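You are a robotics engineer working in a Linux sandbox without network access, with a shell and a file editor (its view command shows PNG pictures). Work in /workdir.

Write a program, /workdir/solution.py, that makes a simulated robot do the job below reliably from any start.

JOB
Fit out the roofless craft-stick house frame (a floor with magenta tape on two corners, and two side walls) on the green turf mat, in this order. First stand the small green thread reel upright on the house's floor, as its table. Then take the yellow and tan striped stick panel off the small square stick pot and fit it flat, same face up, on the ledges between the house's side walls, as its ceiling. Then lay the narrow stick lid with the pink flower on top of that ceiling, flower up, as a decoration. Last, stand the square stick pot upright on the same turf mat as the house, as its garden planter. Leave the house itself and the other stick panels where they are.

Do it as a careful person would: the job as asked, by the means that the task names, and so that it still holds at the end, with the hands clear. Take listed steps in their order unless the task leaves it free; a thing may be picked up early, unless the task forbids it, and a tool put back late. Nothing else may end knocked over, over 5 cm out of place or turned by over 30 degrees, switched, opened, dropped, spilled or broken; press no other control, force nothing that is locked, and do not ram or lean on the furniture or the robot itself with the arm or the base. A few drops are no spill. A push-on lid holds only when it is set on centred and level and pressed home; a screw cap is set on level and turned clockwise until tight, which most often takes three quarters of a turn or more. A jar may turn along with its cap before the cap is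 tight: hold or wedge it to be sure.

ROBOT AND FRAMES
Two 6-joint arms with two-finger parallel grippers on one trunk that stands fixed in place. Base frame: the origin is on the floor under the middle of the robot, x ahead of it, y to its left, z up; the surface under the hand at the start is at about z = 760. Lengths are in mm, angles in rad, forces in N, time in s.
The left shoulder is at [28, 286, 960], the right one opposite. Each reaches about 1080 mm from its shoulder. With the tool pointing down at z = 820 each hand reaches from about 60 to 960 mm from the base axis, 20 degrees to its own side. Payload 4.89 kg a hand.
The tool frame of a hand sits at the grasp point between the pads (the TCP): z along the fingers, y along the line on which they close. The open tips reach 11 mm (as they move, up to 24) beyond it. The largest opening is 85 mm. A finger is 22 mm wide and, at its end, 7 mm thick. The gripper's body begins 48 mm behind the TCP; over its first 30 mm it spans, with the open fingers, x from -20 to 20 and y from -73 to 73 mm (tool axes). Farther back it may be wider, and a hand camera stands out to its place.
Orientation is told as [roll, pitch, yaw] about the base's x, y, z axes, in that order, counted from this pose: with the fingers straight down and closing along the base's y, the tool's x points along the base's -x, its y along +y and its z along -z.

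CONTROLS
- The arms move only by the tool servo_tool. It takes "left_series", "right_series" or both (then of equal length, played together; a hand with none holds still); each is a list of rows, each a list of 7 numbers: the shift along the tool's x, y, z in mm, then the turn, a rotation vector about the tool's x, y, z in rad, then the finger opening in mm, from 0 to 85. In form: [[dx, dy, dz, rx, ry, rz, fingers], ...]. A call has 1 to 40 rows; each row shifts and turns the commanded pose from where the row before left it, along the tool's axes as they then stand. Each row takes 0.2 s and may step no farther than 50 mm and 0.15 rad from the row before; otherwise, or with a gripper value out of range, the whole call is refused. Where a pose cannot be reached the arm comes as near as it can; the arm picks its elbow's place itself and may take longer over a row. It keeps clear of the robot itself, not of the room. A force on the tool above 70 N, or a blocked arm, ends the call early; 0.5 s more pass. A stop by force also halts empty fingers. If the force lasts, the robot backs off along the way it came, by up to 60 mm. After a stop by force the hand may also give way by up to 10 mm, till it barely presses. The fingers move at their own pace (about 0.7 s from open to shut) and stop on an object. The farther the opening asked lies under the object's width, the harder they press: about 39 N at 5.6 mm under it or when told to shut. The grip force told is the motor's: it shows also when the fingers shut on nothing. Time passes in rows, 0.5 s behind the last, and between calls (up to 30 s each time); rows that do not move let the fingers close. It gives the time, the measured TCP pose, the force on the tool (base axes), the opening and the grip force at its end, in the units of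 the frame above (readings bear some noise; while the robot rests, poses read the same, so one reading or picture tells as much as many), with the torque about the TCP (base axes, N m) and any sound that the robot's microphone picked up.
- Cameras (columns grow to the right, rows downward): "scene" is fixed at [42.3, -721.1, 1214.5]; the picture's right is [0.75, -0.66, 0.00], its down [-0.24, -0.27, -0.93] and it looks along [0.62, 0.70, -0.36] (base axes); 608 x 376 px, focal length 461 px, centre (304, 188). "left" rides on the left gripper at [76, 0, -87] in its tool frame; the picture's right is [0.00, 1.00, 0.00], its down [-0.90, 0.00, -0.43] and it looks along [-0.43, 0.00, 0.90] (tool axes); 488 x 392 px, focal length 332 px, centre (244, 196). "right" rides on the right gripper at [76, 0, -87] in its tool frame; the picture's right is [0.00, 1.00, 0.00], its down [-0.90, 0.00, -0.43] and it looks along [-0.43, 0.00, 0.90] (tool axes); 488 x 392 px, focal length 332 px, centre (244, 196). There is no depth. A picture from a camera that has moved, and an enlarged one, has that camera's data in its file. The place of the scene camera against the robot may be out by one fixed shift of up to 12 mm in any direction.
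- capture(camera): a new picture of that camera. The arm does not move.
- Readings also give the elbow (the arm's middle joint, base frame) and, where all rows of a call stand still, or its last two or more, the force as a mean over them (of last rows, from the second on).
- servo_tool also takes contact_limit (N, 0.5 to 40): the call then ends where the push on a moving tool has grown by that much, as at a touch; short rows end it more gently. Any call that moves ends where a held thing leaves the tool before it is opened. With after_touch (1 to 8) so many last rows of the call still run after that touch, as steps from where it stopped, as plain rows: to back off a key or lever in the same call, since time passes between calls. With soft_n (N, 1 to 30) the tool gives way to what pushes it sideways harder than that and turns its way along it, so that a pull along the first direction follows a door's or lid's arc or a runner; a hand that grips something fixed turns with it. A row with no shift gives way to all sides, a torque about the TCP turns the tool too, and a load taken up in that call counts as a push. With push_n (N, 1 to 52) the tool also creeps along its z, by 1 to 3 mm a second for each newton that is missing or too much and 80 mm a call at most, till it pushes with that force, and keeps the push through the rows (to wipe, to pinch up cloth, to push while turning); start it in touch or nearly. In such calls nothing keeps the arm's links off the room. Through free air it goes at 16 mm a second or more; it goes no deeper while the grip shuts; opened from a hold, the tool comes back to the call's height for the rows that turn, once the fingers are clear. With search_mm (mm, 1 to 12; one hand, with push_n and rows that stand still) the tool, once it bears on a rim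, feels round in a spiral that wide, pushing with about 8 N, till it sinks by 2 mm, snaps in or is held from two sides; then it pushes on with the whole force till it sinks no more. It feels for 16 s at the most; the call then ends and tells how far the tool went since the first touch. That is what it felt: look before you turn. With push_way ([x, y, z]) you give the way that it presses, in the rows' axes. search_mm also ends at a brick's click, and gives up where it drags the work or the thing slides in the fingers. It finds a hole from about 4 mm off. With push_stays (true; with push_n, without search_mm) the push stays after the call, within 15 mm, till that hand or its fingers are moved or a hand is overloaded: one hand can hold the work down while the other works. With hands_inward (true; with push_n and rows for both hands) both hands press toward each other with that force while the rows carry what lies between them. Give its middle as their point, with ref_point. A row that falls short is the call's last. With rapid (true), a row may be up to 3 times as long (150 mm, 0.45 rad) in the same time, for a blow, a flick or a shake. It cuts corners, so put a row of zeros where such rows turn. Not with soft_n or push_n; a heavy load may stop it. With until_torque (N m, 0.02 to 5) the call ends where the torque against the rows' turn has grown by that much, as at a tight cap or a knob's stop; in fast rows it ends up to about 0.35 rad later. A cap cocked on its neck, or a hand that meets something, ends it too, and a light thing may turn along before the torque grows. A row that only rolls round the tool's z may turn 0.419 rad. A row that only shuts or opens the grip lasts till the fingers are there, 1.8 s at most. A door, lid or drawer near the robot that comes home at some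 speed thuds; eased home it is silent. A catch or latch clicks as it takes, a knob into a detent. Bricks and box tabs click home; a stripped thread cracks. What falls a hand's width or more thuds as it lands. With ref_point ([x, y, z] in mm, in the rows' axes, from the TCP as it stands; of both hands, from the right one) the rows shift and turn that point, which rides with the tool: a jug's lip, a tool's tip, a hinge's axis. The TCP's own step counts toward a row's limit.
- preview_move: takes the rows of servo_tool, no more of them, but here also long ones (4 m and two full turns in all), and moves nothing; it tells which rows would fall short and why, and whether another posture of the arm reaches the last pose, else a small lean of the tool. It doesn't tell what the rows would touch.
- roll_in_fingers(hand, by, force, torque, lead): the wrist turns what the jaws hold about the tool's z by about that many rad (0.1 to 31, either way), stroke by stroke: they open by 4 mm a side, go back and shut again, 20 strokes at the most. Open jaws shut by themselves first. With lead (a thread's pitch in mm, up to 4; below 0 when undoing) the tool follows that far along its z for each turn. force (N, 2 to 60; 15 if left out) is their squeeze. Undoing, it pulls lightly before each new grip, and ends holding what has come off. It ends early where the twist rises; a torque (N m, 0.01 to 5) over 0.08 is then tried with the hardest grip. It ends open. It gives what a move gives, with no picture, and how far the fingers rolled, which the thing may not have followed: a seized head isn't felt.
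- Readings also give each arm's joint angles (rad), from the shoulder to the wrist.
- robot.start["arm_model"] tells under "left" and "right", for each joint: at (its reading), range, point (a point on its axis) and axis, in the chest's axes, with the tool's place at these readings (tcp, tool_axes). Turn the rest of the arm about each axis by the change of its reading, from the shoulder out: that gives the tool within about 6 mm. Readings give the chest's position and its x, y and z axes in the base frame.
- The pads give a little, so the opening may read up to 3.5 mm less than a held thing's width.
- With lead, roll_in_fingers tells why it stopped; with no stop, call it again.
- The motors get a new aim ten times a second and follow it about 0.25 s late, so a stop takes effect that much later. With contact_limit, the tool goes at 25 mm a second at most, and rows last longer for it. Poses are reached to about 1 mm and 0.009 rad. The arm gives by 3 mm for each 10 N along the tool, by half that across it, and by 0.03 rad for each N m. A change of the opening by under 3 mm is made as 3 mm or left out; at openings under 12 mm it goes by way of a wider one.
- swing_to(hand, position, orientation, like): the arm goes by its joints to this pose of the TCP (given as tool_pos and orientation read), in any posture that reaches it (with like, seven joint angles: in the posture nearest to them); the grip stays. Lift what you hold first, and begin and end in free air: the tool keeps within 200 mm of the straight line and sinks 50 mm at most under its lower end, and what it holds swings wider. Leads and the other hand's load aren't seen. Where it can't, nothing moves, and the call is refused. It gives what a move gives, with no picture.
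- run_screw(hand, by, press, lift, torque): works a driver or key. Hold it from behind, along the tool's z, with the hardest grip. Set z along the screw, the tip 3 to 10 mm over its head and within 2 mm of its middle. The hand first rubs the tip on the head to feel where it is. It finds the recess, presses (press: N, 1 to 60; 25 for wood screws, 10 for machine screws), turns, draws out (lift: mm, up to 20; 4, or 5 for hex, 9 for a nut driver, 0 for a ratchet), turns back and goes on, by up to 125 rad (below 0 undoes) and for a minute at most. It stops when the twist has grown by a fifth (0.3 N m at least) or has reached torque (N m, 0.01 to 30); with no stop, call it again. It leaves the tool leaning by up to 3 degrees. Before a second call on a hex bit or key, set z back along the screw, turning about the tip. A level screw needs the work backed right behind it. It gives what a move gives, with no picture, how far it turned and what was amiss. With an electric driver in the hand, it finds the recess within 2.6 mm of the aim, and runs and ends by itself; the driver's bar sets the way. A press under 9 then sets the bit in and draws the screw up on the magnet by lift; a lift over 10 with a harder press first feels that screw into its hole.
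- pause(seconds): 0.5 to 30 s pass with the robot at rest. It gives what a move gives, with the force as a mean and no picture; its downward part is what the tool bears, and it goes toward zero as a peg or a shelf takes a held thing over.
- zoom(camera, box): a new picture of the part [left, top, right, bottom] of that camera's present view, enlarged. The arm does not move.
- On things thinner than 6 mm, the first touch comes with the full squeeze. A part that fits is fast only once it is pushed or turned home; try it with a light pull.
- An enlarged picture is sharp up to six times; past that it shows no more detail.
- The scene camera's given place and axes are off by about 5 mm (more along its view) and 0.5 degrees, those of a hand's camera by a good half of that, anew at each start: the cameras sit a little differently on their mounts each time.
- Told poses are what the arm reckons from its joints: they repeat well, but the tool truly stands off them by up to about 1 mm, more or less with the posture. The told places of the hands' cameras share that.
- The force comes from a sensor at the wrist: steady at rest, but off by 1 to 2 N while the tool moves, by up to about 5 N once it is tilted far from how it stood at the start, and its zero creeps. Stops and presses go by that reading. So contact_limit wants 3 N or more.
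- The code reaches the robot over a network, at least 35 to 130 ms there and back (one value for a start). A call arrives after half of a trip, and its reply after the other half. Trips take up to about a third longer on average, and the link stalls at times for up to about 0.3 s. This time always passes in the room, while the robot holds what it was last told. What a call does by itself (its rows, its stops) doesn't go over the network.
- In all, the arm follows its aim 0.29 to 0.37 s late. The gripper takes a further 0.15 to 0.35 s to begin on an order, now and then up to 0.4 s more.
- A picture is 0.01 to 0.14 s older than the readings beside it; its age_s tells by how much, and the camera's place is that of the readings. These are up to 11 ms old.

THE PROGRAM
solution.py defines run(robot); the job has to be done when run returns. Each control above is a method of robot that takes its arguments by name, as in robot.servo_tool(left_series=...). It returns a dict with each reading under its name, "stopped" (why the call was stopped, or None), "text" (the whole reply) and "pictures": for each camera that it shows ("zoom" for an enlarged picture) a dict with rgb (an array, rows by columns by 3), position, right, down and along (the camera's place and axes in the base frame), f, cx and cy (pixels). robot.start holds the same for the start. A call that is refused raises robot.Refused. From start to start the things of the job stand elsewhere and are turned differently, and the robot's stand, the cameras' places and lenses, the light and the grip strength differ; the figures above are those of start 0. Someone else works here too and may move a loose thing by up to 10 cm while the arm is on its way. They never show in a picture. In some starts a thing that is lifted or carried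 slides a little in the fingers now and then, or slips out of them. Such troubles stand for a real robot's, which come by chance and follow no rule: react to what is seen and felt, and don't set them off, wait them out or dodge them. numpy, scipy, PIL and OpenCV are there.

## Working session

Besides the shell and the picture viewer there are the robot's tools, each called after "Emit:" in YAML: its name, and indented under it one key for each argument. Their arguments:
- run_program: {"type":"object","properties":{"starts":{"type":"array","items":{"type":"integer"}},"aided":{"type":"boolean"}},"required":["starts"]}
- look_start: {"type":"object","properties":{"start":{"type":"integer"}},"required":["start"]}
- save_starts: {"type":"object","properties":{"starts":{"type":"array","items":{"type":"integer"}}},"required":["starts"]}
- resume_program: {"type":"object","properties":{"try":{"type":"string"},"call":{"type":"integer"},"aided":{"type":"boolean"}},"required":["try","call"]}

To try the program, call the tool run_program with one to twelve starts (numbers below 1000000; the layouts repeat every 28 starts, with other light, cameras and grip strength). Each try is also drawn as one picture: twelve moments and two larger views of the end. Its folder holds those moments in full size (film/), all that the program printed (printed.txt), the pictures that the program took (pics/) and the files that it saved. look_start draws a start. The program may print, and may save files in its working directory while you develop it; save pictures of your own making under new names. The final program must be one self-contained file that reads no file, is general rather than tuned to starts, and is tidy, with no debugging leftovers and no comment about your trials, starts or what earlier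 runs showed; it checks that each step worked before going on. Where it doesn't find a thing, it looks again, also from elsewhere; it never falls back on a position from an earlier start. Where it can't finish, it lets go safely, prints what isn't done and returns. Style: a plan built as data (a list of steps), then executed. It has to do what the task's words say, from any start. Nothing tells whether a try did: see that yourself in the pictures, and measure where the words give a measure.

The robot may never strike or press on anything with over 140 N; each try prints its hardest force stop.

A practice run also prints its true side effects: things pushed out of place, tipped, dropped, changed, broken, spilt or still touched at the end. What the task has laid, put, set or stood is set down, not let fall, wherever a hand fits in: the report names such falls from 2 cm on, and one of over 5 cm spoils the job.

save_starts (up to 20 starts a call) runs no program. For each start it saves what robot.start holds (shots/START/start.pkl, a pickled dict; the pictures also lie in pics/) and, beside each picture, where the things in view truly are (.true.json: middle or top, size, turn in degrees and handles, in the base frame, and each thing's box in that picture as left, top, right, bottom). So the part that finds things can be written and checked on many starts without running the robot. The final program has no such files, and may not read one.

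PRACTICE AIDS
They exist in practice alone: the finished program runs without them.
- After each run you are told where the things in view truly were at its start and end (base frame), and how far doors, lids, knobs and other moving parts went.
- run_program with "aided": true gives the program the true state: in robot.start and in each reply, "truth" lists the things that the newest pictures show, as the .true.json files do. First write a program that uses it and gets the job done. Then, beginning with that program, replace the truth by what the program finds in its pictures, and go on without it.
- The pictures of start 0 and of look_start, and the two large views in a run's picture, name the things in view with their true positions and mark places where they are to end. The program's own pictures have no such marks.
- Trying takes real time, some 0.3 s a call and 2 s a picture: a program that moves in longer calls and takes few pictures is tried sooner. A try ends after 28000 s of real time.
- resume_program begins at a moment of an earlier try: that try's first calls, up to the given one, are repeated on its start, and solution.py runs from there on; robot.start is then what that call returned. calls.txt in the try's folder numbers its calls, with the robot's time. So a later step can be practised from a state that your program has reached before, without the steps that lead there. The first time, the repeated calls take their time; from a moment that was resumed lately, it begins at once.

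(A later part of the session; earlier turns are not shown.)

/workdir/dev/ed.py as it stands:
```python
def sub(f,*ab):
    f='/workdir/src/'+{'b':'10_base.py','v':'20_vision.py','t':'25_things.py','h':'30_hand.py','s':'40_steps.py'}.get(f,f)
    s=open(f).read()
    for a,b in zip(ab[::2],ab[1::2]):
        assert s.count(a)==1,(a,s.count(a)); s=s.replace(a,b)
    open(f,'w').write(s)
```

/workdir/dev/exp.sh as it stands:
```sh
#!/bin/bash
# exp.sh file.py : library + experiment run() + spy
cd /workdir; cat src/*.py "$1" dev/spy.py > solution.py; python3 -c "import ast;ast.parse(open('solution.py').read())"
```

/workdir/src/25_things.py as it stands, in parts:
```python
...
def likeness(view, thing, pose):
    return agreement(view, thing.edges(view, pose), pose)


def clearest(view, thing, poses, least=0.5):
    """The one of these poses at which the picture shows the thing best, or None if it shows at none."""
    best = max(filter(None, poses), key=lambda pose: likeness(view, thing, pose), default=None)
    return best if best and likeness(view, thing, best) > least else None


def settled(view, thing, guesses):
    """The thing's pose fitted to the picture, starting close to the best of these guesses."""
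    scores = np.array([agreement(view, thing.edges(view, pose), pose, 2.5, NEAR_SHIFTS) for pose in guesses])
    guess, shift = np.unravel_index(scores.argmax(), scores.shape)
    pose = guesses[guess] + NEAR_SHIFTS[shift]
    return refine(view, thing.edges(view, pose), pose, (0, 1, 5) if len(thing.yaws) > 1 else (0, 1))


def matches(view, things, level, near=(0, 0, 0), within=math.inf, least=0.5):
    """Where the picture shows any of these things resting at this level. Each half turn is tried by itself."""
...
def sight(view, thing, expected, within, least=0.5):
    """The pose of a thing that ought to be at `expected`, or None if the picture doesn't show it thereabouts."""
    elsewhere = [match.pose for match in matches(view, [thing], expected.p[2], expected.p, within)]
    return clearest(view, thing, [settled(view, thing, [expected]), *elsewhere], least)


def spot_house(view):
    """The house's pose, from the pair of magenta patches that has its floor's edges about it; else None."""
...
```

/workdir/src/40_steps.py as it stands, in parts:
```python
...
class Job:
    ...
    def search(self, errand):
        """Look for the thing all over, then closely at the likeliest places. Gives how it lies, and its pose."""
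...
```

```bash
cd /workdir; for s in 12 18 7 17 0 5; do echo "== $s"; grep -E "DROP|TROUBLE| search |choose|DONE" runs/042_start$s/log.txt | sed -e 's/house err.*//' | cut -c1-170 | tail -n +3; done
```

```text
== 12
[ 18  32.5] choose left -1 [0] crowd 1.8 goal [943.4 -12.2 934.6] 
[ 42  71.9] DONE fit the panel on the ledges
[ 57  97.5] search pot [649.8 132.9 760. ] 0 err [-0.1 -0.2  0. ] 0.0 tilt 0
[ 60 100.7] choose left -90 [0] crowd 5.0 goal [840.5  71.9 839.6] 
[ 93 154.1] DROP pot from [-172.6   92.2   -0.3] to [-180.4   70.7  -76.6] yaw -18.0 tilt 0 view 31
[ 93 154.1] search pot [754.   43.8 760. ] 71 err [-0.7 -0.2  0. ] -0.9 tilt 0
[ 96 157.6] choose right -19 [2] crowd 2.3 goal [841.8  80.1 839.6] 
[131 221.6] DROP pot from [-238.9   99.9  -12.3] to [-253.   104.5  -76.6] yaw 6.0 tilt 0 view 42
[131 221.6] search pot [678.8  70.8 760. ] -85 err [-1.2  0.2  0. ] -1.1 tilt 0
[134 225.1] choose left 5 [0] crowd 2.3 goal [840.6  69.9 839.6] 
[154 254.2] DONE stand the pot on the turf mat
== 18
[ 18  33.2] choose left 1 [0] crowd 3.1 goal [894.7 -12.2 933.5] 
[ 42  72.1] DONE fit the panel on the ledges
[ 57  98.5] search pot [599.5 133.3 760. ] 0 err [-0.4  0.2  0. ] 0.1 tilt 0
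[ 60 101.8] choose left -90 [0] crowd 3.0 goal [791.   79.8 838.5] 
[ 93 156.0] DROP pot from [-180.6  100.3    0.2] to [-246.2   79.1  -61.5] yaw -84.0 tilt 90 view 31
[ 93 156.0] search tipped pot [643.1  47.1 760. ] 4 true [643.0, 47.0, 797.0] -84.0 tilt 90
[ 93 156.0] choose right 4 [0] crowd 2.3 goal [520.  20. 760.] 
[111 193.8] choose right -65 [0] crowd 0.3 goal [520.  20. 760.] 
[143 249.3] search pot [521.9  19.8 760. ] 26 err [-0.8  0.5  0. ] -0.0 tilt 0
[146 252.9] choose left -64 [0] crowd 2.3 goal [791.   79.8 838.5] 
[180 313.9] DROP pot from [-161.8  101.1   -0.9] to [-232.3    1.8  -69.5] yaw -119.0 tilt 90 view 54
[180 313.9] search tipped pot [664.7 -27.9 760. ] -29 true [663.0, -29.0, 789.0] -119.0 tilt 90
[180 313.9] choose right -29 [0] crowd 6.4 goal [520.  20. 760.] 
[197 344.3] choose right -65 [0] crowd 0.4 goal [520.  20. 760.] 
[229 399.8] search pot [516.9  24.  760. ] -71 err [-0.7 -0.   0. ] 0.6 tilt 0
[232 403.5] choose left 19 [0] crowd 4.8 goal [791.   79.8 838.5] 
[252 434.7] DONE stand the pot on the turf mat
== 7
[ 18  32.9] choose left 0 [0] crowd 3.1 goal [895.9  38.3 931.9] 
[ 42  72.5] DONE fit the panel on the ledges
[ 57  99.5] search pot [599.9 183.2 760. ] 0 err [0.  0.1 0. ] 0.3 tilt 0
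[ 60 102.7] choose left 7 [0] crowd 3.6 goal [794.  130.3 836.9] 
[ 93 153.6] DROP pot from [-172.6  100.6    0.2] to [-177.5  133.7  -73.9] yaw -102.0 tilt 0 view 31
[ 93 153.6] search pot [708.  160.3 760. ] -12 err [ 0.4 -0.   0. ] 0.4 tilt 0
[ 96 156.9] choose left -5 [1] crowd 6.1 goal [794.7 122.3 836.9] 
[130 206.7] DROP pot from [-261.7   92.1  -25.3] to [-327.9  111.   -67.9] yaw -91.0 tilt 90 view 42
[130 206.7] search tipped pot [560.3 124.8 760. ] -1 true [560.0, 122.0, 789.0] -91.0 tilt 90
[130 206.7] choose right -1 [0] crowd 8.2 goal [500. -20. 760.] 
[148 242.5] choose right -65 [0] crowd 0.4 goal [500. -20. 760.] 
[154 248.7] choose right 116 [0] crowd 0.4 goal [500. -20. 760.] 
[158 257.2] choose right -64 [0] crowd 0.4 goal [500. -20. 760.] 
[167 272.2] choose right 116 [0] crowd 0.4 goal [500. -20. 760.] 
[171 280.4] choose right -64 [0] crowd 0.4 goal [500. -20. 760.] 
[180 296.2] TROUBLE the tipped pot does not stay in one place
[198 332.9] search tipped pot [500.8 -19.  760. ] -64 true [499.0, -19.0, 789.0] -155.0 tilt 90
[198 332.9] choose right -64 [1] crowd 5.6 goal [ 480. -180.  760.] 
[215 365.8] choose right -65 [0] crowd 0.5 goal [ 480. -180.  760.] 
[225 382.0] choose right 115 [0] crowd 0.5 goal [ 480. -180.  760.] 
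[229 390.3] choose right -65 [0] crowd 0.5 goal [ 480. -180.  760.] 
[263 454.3] search pot [ 479.7 -180.9  760. ] -71 err [-0.9  0.   0. ] 0.8 tilt 0
[267 462.2] choose left 19 [0] crowd 5.8 goal [794.7 122.3 836.9] 
[287 496.0] DONE stand the pot on the turf mat
== 17
[ 18  32.7] choose left 0 [0] crowd 1.9 goal [945.7  88.2 933.7] 
[ 42  70.3] DONE fit the panel on the ledges
[ 57  93.5] search pot [651.2 232.8 760. ] 0 err [ 1.3 -0.3  0. ] 0.5 tilt 0
[ 60  96.6] choose left 7 [0] crowd 4.1 goal [843.8 180.  838.7] 
[ 65 101.9] choose left 10 [0] crowd 1.8 goal [843.8 180.  838.7] 
[ 69 105.2] choose left 11 [0] crowd 0.6 goal [843.8 180.  838.7] 
[103 154.6] DROP pot from [-180.6   99.7    0.4] to [-266.4  111.3  -69.7] yaw -173.0 tilt 90 view 34
[103 154.6] search tipped pot [672.2 176.8 760. ] 98 true [671.0, 177.0, 789.0] -173.0 tilt 90
[103 154.6] choose right 98 [3] crowd 1.5 goal [ 500. -120.  760.] 
[121 192.2] choose right -65 [0] crowd 0.7 goal [ 500. -120.  760.] 
[125 198.5] choose right 115 [0] crowd 0.3 goal [ 500. -120.  760.] 
[131 208.0] choose right -66 [0] crowd 0.8 goal [ 500. -120.  760.] 
[140 223.5] choose right 116 [0] crowd 0.3 goal [ 500. -120.  760.] 
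[146 233.2] choose right -66 [0] crowd 0.8 goal [ 500. -120.  760.] 
[150 241.2] TROUBLE the tipped pot does not stay in one place
[167 277.2] search tipped pot [ 501.8 -118.2  760. ] -65 true [508.0, -117.0, 789.0] 25.0 tilt 90
[167 277.2] choose right -65 [1] crowd 5.4 goal [520.  40. 760.] 
[184 304.6] choose right -65 [0] crowd 0.4 goal [520.  40. 760.] 
[189 313.0] choose right 116 [0] crowd 0.4 goal [520.  40. 760.] 
[195 322.6] choose right -67 [0] crowd 0.4 goal [520.  40. 760.] 
[199 330.5] choose right 115 [0] crowd 0.4 goal [520.  40. 760.] 
[205 339.9] choose right -66 [0] crowd 0.4 goal [520.  40. 760.] 
[209 347.7] TROUBLE the tipped pot does not stay in one place
[225 377.9] search tipped pot [518.5  37.8 760. ] -65 true [525.0, 41.0, 789.0] 25.0 tilt 90
[225 377.9] choose right -65 [1] crowd 5.0 goal [ 500. -120.  760.] 
[243 410.2] choose right -65 [0] crowd 0.7 goal [ 500. -120.  760.] 
[250 420.4] choose right 115 [0] crowd 0.4 goal [ 500. -120.  760.] 
[256 430.5] choose right -66 [0] crowd 0.7 goal [ 500. -120.  760.] 
[260 438.3] choose right 115 [0] crowd 0.4 goal [ 500. -120.  760.] 
[266 448.0] choose right -66 [0] crowd 0.7 goal [ 500. -120.  760.] 
[270 455.9] TROUBLE the tipped pot does not stay in one place
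[287 491.4] search tipped pot [ 497.3 -119.8  760. ] -65 true [504.0, -118.0, 789.0] 25.0 tilt 90
[287 491.4] choose right -65 [1] crowd 5.5 goal [520.  40. 760.] 
[304 520.6] choose right -65 [0] crowd 0.4 goal [520.  40. 760.] 
[309 529.1] choose right 115 [0] crowd 0.5 goal [520.  40. 760.] 
[315 538.6] choose right -67 [0] crowd 0.4 goal [520.  40. 760.] 
[319 546.5] choose right 115 [0] crowd 0.4 goal [520.  40. 760.] 
[325 555.9] choose right -67 [0] crowd 0.4 goal [520.  40. 760.] 
[329 563.8] TROUBLE the tipped pot does not stay in one place
== 0
[ 18  32.7] choose left 1 [0] crowd 4.2 goal [843.7 -11.7 935.7] 
[ 42  70.0] DONE fit the panel on the ledges
[ 57 100.4] search pot [549.7 132.8 760. ] 0 err [-0.2 -0.3  0. ] 0.4 tilt 0
[ 60 103.5] choose left -90 [0] crowd 1.7 goal [739.3  68.6 840.7] 
[ 72 122.1] TROUBLE the left hand did not get where it was sent (stopped in row 4 (left hand): the held thing left the tool; the commanded p
[ 89 153.9] search pot [557.4  52.1 760. ] -86 err [-1.7 -0.5  0. ] -0.7 tilt 0
[ 92 157.0] choose left 4 [0] crowd 5.2 goal [739.3  68.6 840.7] 
[125 207.4] DROP pot from [-188.7   88.4   -0.3] to [-174.6   61.2  -77.7] yaw -7.0 tilt 0 view 41
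[125 207.4] search pot [660.   35.3 760. ] 83 err [-1.8 -0.   0. ] -0.1 tilt 0
[128 210.8] choose left -7 [2] crowd 2.2 goal [739.1  70.6 840.7] 
[163 272.6] DROP pot from [-243.2   89.8  -11.8] to [-281.7  154.7  -73.7] yaw 13.0 tilt 90 view 52
[163 272.6] search tipped pot [546.7 119.1 760. ] -76 true [551.0, 121.0, 787.0] 13.0 tilt 90
[163 272.6] choose right -76 [0] crowd 7.5 goal [540. -40. 760.] 
[176 297.2] TROUBLE the right hand did not get where it was sent (stopped in row 5 (right hand): the held thing left the tool; the commanded
[194 332.4] search pot [554.1  51.9 760. ] -64 err [-2.6 -0.8  0. ] -1.2 tilt 0
[197 335.5] choose left 26 [0] crowd 4.5 goal [739.3  68.6 840.7] 
[217 363.9] DONE stand the pot on the turf mat
== 5
[ 18  33.6] choose left 0 [0] crowd 1.8 goal [946.6  39.4 934.1] 
[ 42  71.6] DONE fit the panel on the ledges
[ 57  96.2] search pot [650.1 183.7 760. ] 0 err [0.2 0.6 0. ] 0.1 tilt 0
[ 60  99.5] choose left 7 [0] crowd 4.3 goal [842.5 130.9 839.1] 
[ 93 149.9] DROP pot from [-182.1  100.    -0.1] to [-272.8   44.8  -76.1] yaw 162.0 tilt 0 view 31
[ 93 149.9] search pot [674.1  60.6 760. ] 73 err [-0.2 -0.5  0. ] 1.0 tilt 0
[ 96 153.1] choose left -17 [0] crowd 2.0 goal [842.5 130.9 839.1] 
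[101 157.8] choose left -16 [0] crowd 3.6 goal [842.5 130.9 839.1] 
[135 209.0] DROP pot from [-182.5   99.5   -0.1] to [-172.1  178.8  -70.1] yaw -155.0 tilt 90 view 44
[135 209.0] search tipped pot [762.6 203.9 760. ] -66 true [760.0, 203.0, 789.0] -155.0 tilt 90
[135 209.0] choose left -66 [0] crowd 8.9 goal [520. -20. 760.] 
[144 224.7] choose left -152 [2] crowd 7.9 goal [520. -20. 760.] 
[148 227.9] choose left -64 [0] crowd 9.0 goal [520. -20. 760.] 
[157 239.1] choose left -152 [2] crowd 7.9 goal [520. -20. 760.] 
[161 242.3] choose left -64 [0] crowd 9.0 goal [520. -20. 760.] 
[170 253.5] TROUBLE the tipped pot does not stay in one place
[188 287.8] search tipped pot [762.9 203.1 760. ] -65 true [760.0, 203.0, 789.0] -155.0 tilt 90
[188 287.8] choose left -65 [1] crowd 9.0 goal [520. -20. 760.] 
[206 320.8] choose right -65 [0] crowd 0.4 goal [520. -20. 760.] 
[216 339.7] choose right 115 [0] crowd 0.5 goal [520. -20. 760.] 
[220 349.5] choose right -64 [0] crowd 0.4 goal [520. -20. 760.] 
[229 365.8] choose right 115 [0] crowd 0.5 goal [520. -20. 760.] 
[233 373.9] choose right -64 [0] crowd 0.4 goal [520. -20. 760.] 
[266 439.6] search pot [518.6 -23.  760. ] -73 err [0.9 0.1 0. ] 0.1 tilt 0
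[270 448.8] choose left -66 [0] crowd 5.8 goal [843.2 122.9 839.1] 
[290 479.5] DONE stand the pot on the turf mat
```

```bash
cd /workdir && for s in 7 17 5; do echo "== $s"; grep -E " v[0-9]+ tipped pot \[[^]]*,| v[0-9]+ tipped pot .*NONE|choose" runs/042_start$s/log.txt | sed -e 's/crowd.*//' | cut -c1-130 | awk '/tipped/{f=1} f' | head -34; done
```

```text
== 7
[135 219.0] v43 tipped pot [0.91, 0.91, 0.78] [560.3 123.7 760. ] 1 true [560.0, 122.0, 789.0] -91.0 tilt 90
[137 221.2] v44 tipped pot [0.76, 0.76, 0.75] [560.9 124.2 760. ] 0 true [560.0, 122.0, 789.0] -91.0 tilt 90
[139 224.4] v45 tipped pot [0.73, 0.73, 0.73] [560.7 124.5 760. ] -1 true [560.0, 122.0, 789.0] -91.0 tilt 90
[148 242.5] choose right -65 [0] 
[152 246.5] v46 tipped pot [0.82, 0.78, 0.82] [501.1 -19.7 760. ] -64 true [499.0, -19.0, 789.0] -155.0 tilt 90
[154 248.7] v47 tipped pot [0.63, 0.66, 0.63] [510.1 -14.4 760. ] 116 true [499.0, -19.0, 789.0] -155.0 tilt 90
[154 248.7] choose right 116 [0] 
[158 257.2] v48 tipped pot [0.7, 0.69, 0.81] [502.5 -18.2 760. ] -64 true [499.0, -19.0, 789.0] -155.0 tilt 90
[158 257.2] choose right -64 [0] 
[162 265.5] v49 tipped pot [0.82, 0.8, 0.82] [501.7 -19.7 760. ] -64 true [499.0, -19.0, 789.0] -155.0 tilt 90
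[164 267.6] v50 tipped pot [0.65, 0.61, 0.65] [501.1 -19.4 760. ] -64 true [499.0, -19.0, 789.0] -155.0 tilt 90
[166 270.4] v51 tipped pot [0.75, 0.81, 0.75] [510.9 -14.5 760. ] 116 true [499.0, -19.0, 789.0] -155.0 tilt 90
[167 272.2] choose right 116 [0] 
[171 280.4] v52 tipped pot [0.74, 0.74, 0.83] [502.5 -18.3 760. ] -64 true [499.0, -19.0, 789.0] -155.0 tilt 90
[171 280.4] choose right -64 [0] 
[175 288.5] v53 tipped pot [0.82, 0.81, 0.82] [501.4 -19.8 760. ] -64 true [499.0, -19.0, 789.0] -155.0 tilt 90
[177 291.4] v54 tipped pot [0.64, 0.62, 0.62] [501.  -19.4 760. ] -64 true [499.0, -19.0, 789.0] -155.0 tilt 90
[179 294.4] v55 tipped pot [0.76, 0.8, 0.76] [510.8 -14.3 760. ] 116 true [499.0, -19.0, 789.0] -155.0 tilt 90
[198 332.9] choose right -64 [1] 
[202 341.4] v62 tipped pot [0.96, 0.79, 0.96] [501.7 -18.1 760. ] -64 true [499.0, -19.0, 789.0] -155.0 tilt 90
[204 343.4] v63 tipped pot [0.82, 0.72, 0.82] [502.3 -16.9 760. ] -65 true [499.0, -19.0, 789.0] -155.0 tilt 90
[206 346.9] v64 tipped pot [0.73, 0.53, 0.73] [501.9 -17.2 760. ] -65 true [499.0, -19.0, 789.0] -155.0 tilt 90
[215 365.8] choose right -65 [0] 
[220 374.8] v65 tipped pot [0.79, 0.74, 0.79] [ 481.6 -181.4  760. ] -64 true [479.0, -181.0, 789.0] -155.0 tilt 90
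[222 377.0] v66 tipped pot [0.69, 0.64, 0.69] [ 481.7 -180.9  760. ] -65 true [479.0, -181.0, 789.0] -155.0 tilt 90
[224 380.2] v67 tipped pot [0.74, 0.78, 0.76] [ 491.2 -175.8  760. ] 115 true [479.0, -181.0, 789.0] -155.0 tilt 90
[225 382.0] choose right 115 [0] 
[229 390.3] v68 tipped pot [0.59, 0.59, 0.74] [ 482.8 -180.   760. ] -65 true [479.0, -181.0, 789.0] -155.0 tilt 90
[229 390.3] choose right -65 [0] 
[233 398.4] v69 tipped pot [0.79, 0.75, 0.79] [ 481.7 -181.4  760. ] -64 true [479.0, -181.0, 789.0] -155.0 tilt 90
[235 400.6] v70 tipped pot [0.68, 0.57, 0.68] [ 481.7 -180.8  760. ] -65 true [479.0, -181.0, 789.0] -155.0 tilt 90
[237 403.7] v71 tipped pot [0.74, 0.68, 0.74] [ 484.1 -179.6  760. ] -65 true [479.0, -181.0, 789.0] -155.0 tilt 90
[267 462.2] choose left 19 [0] 
== 17
[108 167.5] v35 tipped pot [0.74, 0.7, 0.56] [679.9 176.9 760. ] 98 true [671.0, 177.0, 789.0] -173.0 tilt 90
[110 169.3] v36 tipped pot [0.76, 0.76] [680.6 179.  760. ] 96 true [671.0, 177.0, 789.0] -173.0 tilt 90
[112 172.7] v37 tipped pot [0.58, 0.59, 0.54] [680.2 180.9 760. ] 96 true [671.0, 177.0, 789.0] -173.0 tilt 90
[121 192.2] choose right -65 [0] 
[125 198.5] v38 tipped pot [0.72, 0.76, 0.72] [ 495.2 -122.7  760. ] 115 true [508.0, -117.0, 789.0] 25.0 tilt 90
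[125 198.5] choose right 115 [0] 
[129 206.1] v39 tipped pot [0.74, 0.74, 0.71] [ 496.5 -121.7  760. ] 116 true [508.0, -117.0, 789.0] 25.0 tilt 90
[131 208.0] v40 tipped pot [0.69, 0.6, 0.7] [ 504.5 -118.4  760. ] -66 true [508.0, -117.0, 789.0] 25.0 tilt 90
[131 208.0] choose right -66 [0] 
[135 216.9] v41 tipped pot [0.72, 0.67, 0.68] [ 508.3 -116.9  760. ] -64 true [508.0, -117.0, 789.0] 25.0 tilt 90
[137 218.8] v42 tipped pot [0.66, 0.63, 0.66] [ 505.6 -119.1  760. ] -66 true [508.0, -117.0, 789.0] 25.0 tilt 90
[139 221.7] v43 tipped pot [0.77, 0.89, 0.77] [ 497.4 -120.   760. ] 116 true [508.0, -117.0, 789.0] 25.0 tilt 90
[140 223.5] choose right 116 [0] 
[144 231.3] v44 tipped pot [0.76, 0.76, 0.7] [ 496.  -121.9  760. ] 116 true [508.0, -117.0, 789.0] 25.0 tilt 90
[146 233.2] v45 tipped pot [0.69, 0.69, 0.71] [ 504.5 -118.6  760. ] -66 true [508.0, -117.0, 789.0] 25.0 tilt 90
[146 233.2] choose right -66 [0] 
[150 241.2] v46 tipped pot [0.7, 0.75, 0.71] [ 495.2 -123.1  760. ] 115 true [508.0, -117.0, 789.0] 25.0 tilt 90
[167 277.2] choose right -65 [1] 
[171 282.7] v53 tipped pot [0.6, 0.6] [ 503.3 -117.2  760. ] -67 true [508.0, -117.0, 789.0] 25.0 tilt 90
[173 284.6] v54 tipped pot [0.53, 0.53] [ 503.7 -115.4  760. ] -70 true [508.0, -117.0, 789.0] 25.0 tilt 90
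[175 287.7] v55 tipped pot [0.56, 0.53, 0.62] [ 500.8 -119.1  760. ] -65 true [508.0, -117.0, 789.0] 25.0 tilt 90
[184 304.6] choose right -65 [0] 
[189 313.0] v56 tipped pot [0.72, 0.75, 0.72] [511.9  34.4 760. ] 116 true [525.0, 41.0, 789.0] 25.0 tilt 90
[189 313.0] choose right 116 [0] 
[193 320.6] v57 tipped pot [0.76, 0.76, 0.71] [513.2  35.7 760. ] 116 true [525.0, 41.0, 789.0] 25.0 tilt 90
[195 322.6] v58 tipped pot [0.66, 0.66, 0.7] [520.9  38.7 760. ] -67 true [525.0, 41.0, 789.0] 25.0 tilt 90
[195 322.6] choose right -67 [0] 
[199 330.5] v59 tipped pot [0.68, 0.76, 0.71] [511.8  34.4 760. ] 115 true [525.0, 41.0, 789.0] 25.0 tilt 90
[199 330.5] choose right 115 [0] 
[203 338.0] v60 tipped pot [0.76, 0.76, 0.72] [513.1  35.7 760. ] 116 true [525.0, 41.0, 789.0] 25.0 tilt 90
[205 339.9] v61 tipped pot [0.65, 0.65, 0.71] [521.   38.8 760. ] -66 true [525.0, 41.0, 789.0] 25.0 tilt 90
[205 339.9] choose right -66 [0] 
[209 347.7] v62 tipped pot [0.71, 0.74, 0.71] [511.7  34.2 760. ] 116 true [525.0, 41.0, 789.0] 25.0 tilt 90
[225 377.9] choose right -65 [1] 
== 5
[139 216.0] v45 tipped pot [0.83, 0.68, 0.83] [762.6 203.8 760. ] -65 true [760.0, 203.0, 789.0] -155.0 tilt 90
[141 218.3] v46 tipped pot [0.73, 0.63, 0.73] [763.7 203.9 760. ] -65 true [760.0, 203.0, 789.0] -155.0 tilt 90
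[143 221.8] v47 tipped pot [0.5, 0.59] [754.  208.3 760. ] -152 true [760.0, 203.0, 789.0] -155.0 tilt 90
[144 224.7] choose left -152 [2] 
[148 227.9] v48 tipped pot [0.37, 0.76, 0.86] [763.1 204.  760. ] -64 true [760.0, 203.0, 789.0] -155.0 tilt 90
[148 227.9] choose left -64 [0] 
[152 231.3] v49 tipped pot [0.83, 0.69, 0.83] [763.3 203.9 760. ] -64 true [760.0, 203.0, 789.0] -155.0 tilt 90
[154 233.6] v50 tipped pot [0.75, 0.63, 0.75] [763.7 203.8 760. ] -65 true [760.0, 203.0, 789.0] -155.0 tilt 90
[156 237.0] v51 tipped pot [0.54, 0.66] [754.1 208.1 760. ] -152 true [760.0, 203.0, 789.0] -155.0 tilt 90
[157 239.1] choose left -152 [2] 
[161 242.3] v52 tipped pot [0.37, 0.74, 0.86] [763.  203.8 760. ] -64 true [760.0, 203.0, 789.0] -155.0 tilt 90
[161 242.3] choose left -64 [0] 
[165 245.7] v53 tipped pot [0.83, 0.72, 0.83] [763.  203.9 760. ] -64 true [760.0, 203.0, 789.0] -155.0 tilt 90
[167 248.0] v54 tipped pot [0.74, 0.62, 0.74] [763.6 203.7 760. ] -65 true [760.0, 203.0, 789.0] -155.0 tilt 90
[169 251.4] v55 tipped pot [0.51, 0.63] [754. 208. 760.] -152 true [760.0, 203.0, 789.0] -155.0 tilt 90
[188 287.8] choose left -65 [1] 
[192 293.6] v62 tipped pot [0.94, 0.76, 0.94] [763.2 203.2 760. ] -64 true [760.0, 203.0, 789.0] -155.0 tilt 90
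[194 295.7] v63 tipped pot [0.89, 0.72, 0.89] [763.5 204.1 760. ] -65 true [760.0, 203.0, 789.0] -155.0 tilt 90
[196 299.2] v64 tipped pot [0.77, 0.51, 0.77] [763.8 204.6 760. ] -65 true [760.0, 203.0, 789.0] -155.0 tilt 90
[206 320.8] choose right -65 [0] 
[211 332.9] v65 tipped pot [0.83, 0.76, 0.83] [521.3 -20.2 760. ] -64 true [518.0, -20.0, 789.0] -155.0 tilt 90
[213 335.0] v66 tipped pot [0.7, 0.64, 0.7] [521.9 -19.4 760. ] -65 true [518.0, -20.0, 789.0] -155.0 tilt 90
[215 337.9] v67 tipped pot [0.69, 0.71, 0.69] [530.5 -15.  760. ] 115 true [518.0, -20.0, 789.0] -155.0 tilt 90
[216 339.7] choose right 115 [0] 
[220 349.5] v68 tipped pot [0.63, 0.66, 0.78] [523.3 -18.7 760. ] -64 true [518.0, -20.0, 789.0] -155.0 tilt 90
[220 349.5] choose right -64 [0] 
[224 358.3] v69 tipped pot [0.79, 0.75, 0.8] [521.4 -20.2 760. ] -64 true [518.0, -20.0, 789.0] -155.0 tilt 90
[226 361.2] v70 tipped pot [0.71, 0.58, 0.71] [521.7 -19.5 760. ] -65 true [518.0, -20.0, 789.0] -155.0 tilt 90
[228 364.0] v71 tipped pot [0.69, 0.71, 0.69] [530.6 -15.1 760. ] 115 true [518.0, -20.0, 789.0] -155.0 tilt 90
[229 365.8] choose right 115 [0] 
[233 373.9] v72 tipped pot [0.62, 0.65, 0.77] [523.1 -18.5 760. ] -64 true [518.0, -20.0, 789.0] -155.0 tilt 90
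[233 373.9] choose right -64 [0] 
[237 381.8] v73 tipped pot [0.78, 0.74, 0.78] [521.6 -20.2 760. ] -64 true [518.0, -20.0, 789.0] -155.0 tilt 90
[239 383.9] v74 tipped pot [0.71, 0.64, 0.71] [522.2 -19.6 760. ] -65 true [518.0, -20.0, 789.0] -155.0 tilt 90
```

```bash
cd /workdir && python - <<'EOF'
import re,glob
from collections import Counter
C=Counter()
for f in sorted(glob.glob('runs/03[0-9]_start*/log.txt')+glob.glob('runs/04[01]_start*/log.txt')):
    L=open(f).read().split('\n')
    for i,l in enumerate(L):
        m=re.search(r' v\d+ ([a-z ]+) \[([0-9., ]+)\] \[',l)
        if not m or ',' not in m[2]: continue
        s=[float(x) for x in m[2].split(',')]; d=max(s[1:])-s[0]
        rechoose=any('choose' in x for x in L[i+1:i+3])
        C[m[1], 'same' if d<=0.02 else '<.15' if d<0.15 else '<.3' if d<.3 else 'big', rechoose]+=1
        if 0.02<d<0.2 and m[1] in('pot','lid','reel','panel'): print(f[5:-8],l[12:140],'RECHOOSE' if rechoose else '')
for k in sorted(C): print(k,C[k])
EOF
```

```text
037_start0 v74 pot [0.48, 0.52, 0.24] [731.1   2.5 760. ] -91 err [323.1  30.7  -4. ] -4.2 tilt 90 
037_start1 v97 pot [0.69, 0.71] [729.4  32.9 760. ] -2 err [-11.3  -0.9   0. ] 4.9 tilt 0 
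037_start4 v94 pot [0.7, 0.75] [459.7 -58.4 760. ] -74 err [0.1 0.6 0. ] -2.5 tilt 0 
038_start8 v91 pot [0.6, 0.66] [563.  123.6 760. ] 38 err [-1.2 -1.1  0. ] -2.0 tilt 0 
('lid', '<.3', False) 1
('lid', 'big', False) 24
('lid', 'big', True) 3
('lid', 'same', False) 307
('panel', 'same', False) 77
('panel', 'same', True) 21
('pot', '<.15', False) 4
('pot', '<.3', False) 1
('pot', 'big', False) 11
('pot', 'big', True) 1
('pot', 'same', False) 227
('pot', 'same', True) 2
('reel', 'big', True) 5
('reel', 'same', False) 157
('reel', 'same', True) 19
('tipped pot', '<.15', False) 12
('tipped pot', '<.15', True) 3
('tipped pot', '<.3', False) 5
('tipped pot', 'big', False) 14
('tipped pot', 'big', True) 9
('tipped pot', 'same', False) 164
('tipped pot', 'same', True) 8
('tipped reel', '<.15', False) 2
('tipped reel', 'same', False) 19
('up lid', 'big', True) 2
('up lid', 'same', False) 65
('up pot', '<.15', False) 1
('up pot', 'same', False) 23
('up reel', 'big', True) 2
('up reel', 'same', False) 24
('upturned lid', '<.15', False) 10
('upturned lid', '<.3', False) 6
('upturned lid', 'big', False) 1
('upturned lid', 'same', False) 50
('upturned pot', '<.15', False) 6
('upturned pot', '<.15', True) 4
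('upturned pot', '<.3', False) 3
('upturned pot', '<.3', True) 10
('upturned pot', 'big', False) 8
('upturned pot', 'same', False) 87
('upturned pot', 'same', True) 1
```

```bash
cd /workdir && python - <<'EOF'
exec(open('/workdir/dev/ed.py').read())
sub('t','''    """The pose of a thing that ought to be at `expected`, or None if the picture doesn't show it thereabouts."""
    elsewhere = [match.pose for match in matches(view, [thing], expected.p[2], expected.p, within)]
    return clearest(view, thing, [settled(view, thing, [expected]), *elsewhere], least)
''','''    """The pose of a thing that ought to be at `expected`, or None if the picture doesn't show it thereabouts."""
    there = settled(view, thing, [expected])
    clearly_better = max(likeness(view, thing, there) + 0.15, 0.5)
    elsewhere = [match.pose for match in matches(view, [thing], expected.p[2], expected.p, within, clearly_better)]
    return clearest(view, thing, [there, *elsewhere], least)
''')
EOF
awk 'length>120' src/*.py; bash dev/exp.sh dev/x10.py
```

```text
(no output)
```

Emit:
run_program:
  starts: [17,7,5,9]
  aided: true

```text
start 17: the program ran to its end; ended at 379 s after 243 calls; force stops 0; side effects: square pot was dropped, not set down; square stick pot was let fall 9 cm into its place; picture: runs/043_start17/film.png
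truly, at the start (base frame, mm): green thread reel middle [554.0, -36.0, 770.0], turned 3.0 degrees; striped stick panel middle [652.0, 230.0, 807.0], turned -90.0 degrees; flower lid middle [614.0, -320.0, 773.0], turned -43.0 degrees; top of the striped panel top [652.0, 230.0, 809.0], turned -90.0 degrees; square stick pot middle [651.0, 230.0, 783.0], turned -90.0 degrees; green turf mat middle [928.0, 63.0, 833.0], turned -90.0 degrees; roof panel middle [1022.0, -141.0, 895.0], turned -109.0 degrees; white tape liner middle [835.0, -243.0, 832.0], its own corners [[841.0, -219.0, 831.0], [799.0, -292.0, 829.0], [818.0, -277.0, 831.0], [877.0, -205.0, 837.0]], 100% lying open; maroon bottle cap middle [650.0, -30.0, 766.0], turned -90.0 degrees; white tape liner middle [871.0, -209.0, 834.0], its own corners [[841.0, -172.0, 834.0], [891.0, -251.0, 830.0], [901.0, -246.0, 833.0], [865.0, -184.0, 839.0]], 100% lying open; white tape liner middle [887.0, -168.0, 838.0], its own corners [[887.0, -134.0, 837.0], [870.0, -196.0, 836.0], [892.0, -179.0, 838.0], [893.0, -132.0, 838.0]], 100% lying open; braided stick pot middle [904.0, 443.0, 887.0], turned -90.0 degrees; white tape liner middle [888.0, -244.0, 831.0], its own corners [[884.0, -236.0, 831.0], [866.0, -262.0, 831.0], [915.0, -242.0, 832.0], [917.0, -232.0, 830.0]], 100% lying open; pen stand with a star middle [809.0, 392.0, 802.0], turned -114.0 degrees; bead box lid middle [906.0, -281.0, 857.0], turned to -0.0 degrees (shut 0.0, open 150.0); craft stick middle [895.0, -191.0, 831.0], turned -40.0 degrees
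truly, at the end (base frame, mm): green thread reel middle [554.0, -36.0, 770.0], turned 3.0 degrees; house frame floor top [945.0, 88.0, 857.0], turned -86.0 degrees; striped stick panel middle [946.0, 88.0, 930.0], turned -85.0 degrees; house frame ledges top [945.0, 88.0, 928.0], turned -86.0 degrees; flower lid middle [614.0, -320.0, 773.0], turned -43.0 degrees; top of the striped panel top [946.0, 88.0, 932.0], turned -85.0 degrees; square stick pot middle [785.0, 189.0, 783.0], turned -70.0 degrees; green turf mat middle [928.0, 63.0, 833.0], turned -90.0 degrees; roof panel middle [1022.0, -141.0, 895.0], turned -109.0 degrees; purple tape piece middle [569.0, -601.0, 764.0], turned -95.0 degrees; purple tape piece middle [571.0, -627.0, 764.0], turned -86.0 degrees; purple tape piece middle [568.0, -653.0, 764.0], turned -92.0 degrees; tape board middle [600.0, -640.0, 761.0], turned -90.0 degrees; purple tape piece middle [570.0, -679.0, 764.0], turned -83.0 degrees; wood chip middle [465.0, -725.0, 761.0], turned -30.0 degrees; wood chip middle [710.0, -570.0, 761.0], turned -70.0 degrees
truly, parts that move: bead box lid turns from 0 (shut) to 150 (open) degrees: -0 at the start, -0 to -0 on the way, -0 at the end
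Not done stand the pot on the turf mat

start 7: the program ran to its end; ended at 262 s after 157 calls; force stops 0; side effects: none; picture: runs/043_start7/film.png
truly, at the start (base frame, mm): green thread reel middle [412.0, -101.0, 770.0], turned -96.0 degrees; house frame floor top [895.0, 38.0, 857.0], turned -86.0 degrees; striped stick panel middle [602.0, 180.0, 807.0], turned -90.0 degrees; house frame ledges top [895.0, 38.0, 928.0], turned -86.0 degrees; flower lid middle [615.0, -239.0, 773.0], turned 28.0 degrees; top of the striped panel top [602.0, 180.0, 809.0], turned -90.0 degrees; square stick pot middle [601.0, 180.0, 783.0], turned -90.0 degrees; green turf mat middle [878.0, 13.0, 833.0], turned -90.0 degrees; roof panel middle [972.0, -191.0, 895.0], turned -109.0 degrees; maroon bottle cap middle [600.0, -80.0, 766.0], turned -90.0 degrees; white tape liner middle [785.0, -293.0, 832.0], its own corners [[791.0, -269.0, 831.0], [749.0, -342.0, 829.0], [768.0, -327.0, 831.0], [827.0, -255.0, 837.0]], 100% lying open; white tape liner middle [821.0, -259.0, 834.0], its own corners [[791.0, -222.0, 834.0], [841.0, -301.0, 830.0], [851.0, -296.0, 833.0], [815.0, -234.0, 839.0]], 100% lying open; pen stand with a star middle [759.0, 342.0, 802.0], turned -114.0 degrees; white tape liner middle [837.0, -218.0, 838.0], its own corners [[837.0, -184.0, 837.0], [820.0, -246.0, 836.0], [842.0, -229.0, 838.0], [843.0, -182.0, 838.0]], 100% lying open; white tape liner middle [838.0, -294.0, 831.0], its own corners [[834.0, -286.0, 831.0], [816.0, -312.0, 831.0], [865.0, -292.0, 832.0], [866.0, -282.0, 830.0]], 100% lying open; craft stick middle [845.0, -241.0, 831.0], turned -40.0 degrees
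truly, at the end (base frame, mm): green thread reel middle [412.0, -101.0, 770.0], turned -96.0 degrees; house frame floor top [895.0, 38.0, 857.0], turned -86.0 degrees; striped stick panel middle [895.0, 38.0, 930.0], turned -86.0 degrees; house frame ledges top [895.0, 38.0, 928.0], turned -86.0 degrees; flower lid middle [615.0, -239.0, 773.0], turned 28.0 degrees; top of the striped panel top [895.0, 38.0, 932.0], turned -86.0 degrees; square stick pot middle [795.0, 127.0, 860.0], turned 86.0 degrees; green turf mat middle [878.0, 13.0, 833.0], turned -90.0 degrees; roof panel middle [972.0, -191.0, 895.0], turned -109.0 degrees; purple tape piece middle [519.0, -651.0, 764.0], turned -95.0 degrees; purple tape piece middle [521.0, -677.0, 764.0], turned -86.0 degrees; tape board middle [550.0, -690.0, 761.0], turned -90.0 degrees; purple tape piece middle [518.0, -703.0, 764.0], turned -92.0 degrees; wood chip middle [625.0, -655.0, 761.0], turned -140.0 degrees; wood chip middle [660.0, -620.0, 761.0], turned -70.0 degrees; purple tape piece middle [520.0, -729.0, 764.0], turned -83.0 degrees
truly, parts that move: bead box lid turns from 0 (shut) to 150 (open) degrees: -0 at the start, -0 to -0 on the way, -0 at the end

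start 5: the program ran to its end; ended at 419 s after 264 calls; force stops 0; side effects: none; picture: runs/043_start5/film.png
truly, at the start (base frame, mm): green thread reel middle [570.0, -88.0, 770.0], turned 56.0 degrees; house frame floor top [945.0, 38.0, 857.0], turned -86.0 degrees; striped stick panel middle [652.0, 180.0, 807.0], turned -90.0 degrees; house frame ledges top [945.0, 38.0, 928.0], turned -86.0 degrees; flower lid middle [552.0, -316.0, 773.0], turned 92.0 degrees; top of the striped panel top [652.0, 180.0, 809.0], turned -90.0 degrees; square stick pot middle [651.0, 180.0, 783.0], turned -90.0 degrees; green turf mat middle [928.0, 13.0, 833.0], turned -90.0 degrees; roof panel middle [1022.0, -191.0, 895.0], turned -109.0 degrees; maroon bottle cap middle [650.0, -80.0, 766.0], turned -90.0 degrees; white tape liner middle [835.0, -293.0, 832.0], its own corners [[841.0, -269.0, 831.0], [799.0, -342.0, 829.0], [818.0, -327.0, 831.0], [877.0, -255.0, 837.0]], 100% lying open
truly, at the end (base frame, mm): green thread reel middle [570.0, -88.0, 770.0], turned 56.0 degrees; striped stick panel middle [946.0, 37.0, 930.0], turned -86.0 degrees; house frame ledges top [945.0, 38.0, 928.0], turned -86.0 degrees; flower lid middle [552.0, -316.0, 773.0], turned 92.0 degrees; top of the striped panel top [946.0, 37.0, 932.0], turned -86.0 degrees; square stick pot middle [846.0, 131.0, 860.0], turned 5.0 degrees; green turf mat middle [928.0, 13.0, 833.0], turned -90.0 degrees; roof panel middle [1022.0, -191.0, 895.0], turned -109.0 degrees; purple tape piece middle [569.0, -651.0, 764.0], turned -95.0 degrees; purple tape piece middle [571.0, -677.0, 764.0], turned -86.0 degrees; purple tape piece middle [568.0, -703.0, 764.0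], turned -92.0 degrees; tape board middle [600.0, -690.0, 761.0], turned -90.0 degrees; purple tape piece middle [570.0, -729.0, 764.0], turned -83.0 degrees; wood chip middle [710.0, -620.0, 761.0], turned -70.0 degrees; wood chip middle [465.0, -775.0, 761.0], turned -30.0 degrees; craft stick middle [545.0, -815.0, 761.0], turned -52.0 degrees
truly, parts that move: bead box lid turns from 0 (shut) to 150 (open) degrees: -0 at the start, -0 to -0 on the way, -0 at the end

start 9: the program ran to its end; ended at 480 s after 285 calls; force stops 0; side effects: none; picture: runs/043_start9/film.png
truly, at the start (base frame, mm): green thread reel middle [405.0, -43.0, 770.0], turned -43.0 degrees; house frame floor top [895.0, 38.0, 857.0], turned -86.0 degrees; striped stick panel middle [602.0, 180.0, 807.0], turned -90.0 degrees; house frame ledges top [895.0, 38.0, 928.0], turned -86.0 degrees; flower lid middle [568.0, -273.0, 773.0], turned 143.0 degrees; top of the striped panel top [602.0, 180.0, 809.0], turned -90.0 degrees; square stick pot middle [601.0, 180.0, 783.0], turned -90.0 degrees; green turf mat middle [878.0, 13.0, 833.0], turned -90.0 degrees; roof panel middle [972.0, -191.0, 895.0], turned -109.0 degrees; white tape liner middle [785.0, -293.0, 832.0], its own corners [[791.0, -269.0, 831.0], [749.0, -342.0, 829.0], [768.0, -327.0, 831.0], [827.0, -255.0, 837.0]], 100% lying open; bead box lid middle [856.0, -331.0, 857.0], turned to -0.0 degrees (shut 0.0, open 150.0); white tape liner middle [821.0, -259.0, 834.0], its own corners [[791.0, -222.0, 834.0], [841.0, -301.0, 830.0], [851.0, -296.0, 833.0], [815.0, -234.0, 839.0]], 100% lying open; white tape liner middle [838.0, -294.0, 831.0], its own corners [[834.0, -286.0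, 831.0], [816.0, -312.0, 831.0], [865.0, -292.0, 832.0], [866.0, -282.0, 830.0]], 100% lying open; clear bead box middle [856.0, -331.0, 842.0], turned -140.0 degrees; white tape liner middle [837.0, -218.0, 838.0], its own corners [[837.0, -184.0, 837.0], [820.0, -246.0, 836.0], [842.0, -229.0, 838.0], [843.0, -182.0, 838.0]], 100% lying open; craft stick middle [845.0, -241.0, 831.0], turned -40.0 degrees
truly, at the end (base frame, mm): green thread reel middle [405.0, -43.0, 770.0], turned -43.0 degrees; house frame floor top [895.0, 38.0, 857.0], turned -86.0 degrees; striped stick panel middle [895.0, 38.0, 930.0], turned -86.0 degrees; house frame ledges top [895.0, 38.0, 928.0], turned -86.0 degrees; flower lid middle [568.0, -273.0, 773.0], turned 143.0 degrees; top of the striped panel top [895.0, 38.0, 932.0], turned -86.0 degrees; square stick pot middle [790.0, 124.0, 860.0], turned -92.0 degrees; green turf mat middle [878.0, 13.0, 833.0], turned -90.0 degrees; roof panel middle [972.0, -191.0, 895.0], turned -109.0 degrees; purple tape piece middle [519.0, -651.0, 764.0], turned -95.0 degrees; purple tape piece middle [521.0, -677.0, 764.0], turned -86.0 degrees; tape board middle [550.0, -690.0, 761.0], turned -90.0 degrees; purple tape piece middle [518.0, -703.0, 764.0], turned -92.0 degrees; wood chip middle [625.0, -655.0, 761.0], turned -140.0 degrees; wood chip middle [660.0, -620.0, 761.0], turned -70.0 degrees; purple tape piece middle [520.0, -729.0, 764.0], turned -83.0 degrees
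truly, parts that move: bead box lid turns from 0 (shut) to 150 (open) degrees: -0 at the start, -0 to -0 on the way, -0 at the end
```

```bash
cd /workdir; for s in 17 7 5 9; do echo "== $s"; grep -E "DROP|TROUBLE| search |choose|DONE" runs/043_start$s/log.txt | sed -e 's/house err.*//' | cut -c1-170 | tail -n +5; done
```

```text
== 17
[ 57  89.7] search pot [651.6 232.9 760. ] 1 err [ 1.7 -0.2  0. ] 0.6 tilt 0
[ 60  92.7] choose left 8 [0] crowd 4.2 goal [842.6 180.5 837.7] 
[ 93 139.9] DROP pot from [-163.3   99.6   -0.2] to [-240.4  133.   -68.7] yaw -132.0 tilt 90 view 31
[ 93 139.9] search tipped pot [698.8 203.4 760. ] -42 true [696.0, 202.0, 789.0] -132.0 tilt 90
[ 93 139.9] choose left -42 [2] crowd 3.7 goal [ 500. -120.  760.] 
[110 171.4] choose right -65 [0] crowd 1.0 goal [ 500. -120.  760.] 
[115 184.4] choose right -46 [0] crowd 0.8 goal [ 500. -120.  760.] 
[148 240.5] search pot [ 495.7 -114.8  760. ] -71 err [-0.8  0.2  0. ] -0.1 tilt 0
[152 248.5] choose left -64 [0] crowd 4.7 goal [842.6 180.5 837.7] 
[185 297.2] DROP pot from [-172.4   99.6    1.3] to [-152.7  113.   -74.7] yaw -70.0 tilt 0 view 55
[185 297.2] search pot [784.1 192.2 760. ] 20 err [1.2 0.7 0. ] -0.1 tilt 0
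[188 300.2] TROUBLE no arm can take the pot where it lies and bring it to its place
[203 321.9] search pot [784.  192.1 760. ] 20 err [1.1 0.6 0. ] -0.3 tilt 0
[206 325.0] TROUBLE no arm can take the pot where it lies and bring it to its place
[221 348.3] search pot [783.9 192.  760. ] 20 err [1.  0.5 0. ] -0.3 tilt 0
[224 351.5] TROUBLE no arm can take the pot where it lies and bring it to its place
[239 373.1] search pot [783.9 192.  760. ] 20 err [1.  0.4 0. ] -0.2 tilt 0
[242 376.2] TROUBLE no arm can take the pot where it lies and bring it to its place
== 7
[ 57  98.6] search pot [600.3 183.4 760. ] 0 err [0.4 0.3 0. ] 0.2 tilt 0
[ 60 101.9] choose left 7 [0] crowd 3.6 goal [793.9 130.6 836.6] 
[ 93 152.6] DROP pot from [-185.6  100.6    0.3] to [-296.6   72.2  -73.6] yaw -174.0 tilt 0 view 31
[ 93 152.6] search pot [597.1  87.3 760. ] -84 err [ 0.1 -1.1  0. ] 0.1 tilt 0
[ 96 155.9] choose left 6 [0] crowd 5.2 goal [794.5 122.6 836.6] 
[129 208.3] DROP pot from [-171.9   91.8   -0.3] to [-161.3   45.5  -73.6] yaw 74.0 tilt 0 view 42
[129 208.3] search pot [730.1  66.5 760. ] -18 err [-1.1 -1.2  0. ] -1.9 tilt 0
[132 211.5] choose right -11 [2] crowd 127.1 goal [794.5 122.6 836.6] 
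[155 252.1] DONE stand the pot on the turf mat
== 5
[ 57  97.2] search pot [650.4 183.8 760. ] 1 err [0.5 0.7 0. ] 0.5 tilt 0
[ 60 100.5] choose left 8 [0] crowd 4.3 goal [841.1 130.9 838.9] 
[ 93 150.0] DROP pot from [-190.5  100.1   -0.1] to [-248.5   52.3  -75.9] yaw -155.0 tilt 0 view 31
[ 93 150.0] search pot [697.2  73.1 760. ] -65 err [-0.1 -0.2  0. ] -0.2 tilt 0
[ 96 153.4] choose left 25 [0] crowd 3.9 goal [843.1 131.  838.9] 
[129 203.2] DROP pot from [-184.2   99.7   -0.6] to [-285.7  112.5  -75.9] yaw 1.0 tilt 180 view 42
[129 203.2] search upturned pot [650.7 128.7 760. ] -90 true [653.0, 128.0, 783.0] 1.0 tilt 180
[129 203.2] choose right -90 [0] crowd 12.2 goal [520. -20. 760.] 
[147 236.6] choose right -65 [0] crowd 0.6 goal [520. -20. 760.] 
[164 262.9] choose right -65 [0] crowd 0.4 goal [520. -20. 760.] 
[173 274.7] choose right -52 [0] crowd 0.5 goal [520. -20. 760.] 
[182 284.8] choose right -41 [0] crowd 0.6 goal [520. -20. 760.] 
[191 295.1] choose right -28 [0] crowd 0.7 goal [520. -20. 760.] 
[200 305.5] choose right -16 [0] crowd 0.5 goal [520. -20. 760.] 
[233 365.1] search pot [520.3 -23.3 760. ] -69 err [-1.1  0.8  0. ] 0.9 tilt 0
[237 375.3] choose left -62 [0] crowd 6.2 goal [843.1 131.  838.9] 
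[242 381.5] choose left 21 [0] crowd 0.5 goal [843.1 131.  838.9] 
[263 414.9] DONE stand the pot on the turf mat
== 9
[ 57  94.9] search pot [599.8 182.9 760. ] 0 err [-0.1 -0.2  0. ] 0.3 tilt 0
[ 60  98.0] choose left 7 [0] crowd 3.8 goal [791.6 127.1 837.9] 
[ 93 146.8] DROP pot from [-179.7   96.2   -0.1] to [-268.    86.   -68.9] yaw 159.0 tilt 90 view 31
[ 93 146.8] search tipped pot [623.5 100.  760. ] -111 true [621.0, 103.0, 789.0] 159.0 tilt 90
[ 93 146.8] choose right -111 [3] crowd 2.3 goal [500. -20. 760.] 
[100 160.3] choose right -106 [3] crowd 1.9 goal [500. -20. 760.] 
[118 189.2] choose right -65 [0] crowd 0.5 goal [500. -20. 760.] 
[122 195.6] choose right -77 [0] crowd 0.4 goal [500. -20. 760.] 
[155 254.2] search pot [499.3 -22.1 760. ] -72 err [-0.3 -0.1  0. ] -0.0 tilt 0
[159 263.4] choose left -65 [0] crowd 5.4 goal [793.3 131.2 837.9] 
[192 314.3] DROP pot from [-165.3  100.    -0. ] to [-303.3  170.1  -74.9] yaw -90.0 tilt 180 view 57
[192 314.3] search upturned pot [579.6 187.5 760. ] 1 true [579.0, 184.0, 783.0] -90.0 tilt 180
[192 314.3] choose right 1 [0] crowd 7.8 goal [500. -20. 760.] 
[210 347.9] choose right -65 [0] crowd 0.7 goal [500. -20. 760.] 
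[227 374.1] choose right -65 [0] crowd 0.5 goal [500. -20. 760.] 
[260 436.8] search pot [500.  -23.4 760. ] -72 err [-0.6 -0.4  0. ] -0.4 tilt 0
[264 446.6] choose left -65 [0] crowd 5.3 goal [791.6 127.1 837.9] 
[284 476.0] DONE stand the pot on the turf mat
```

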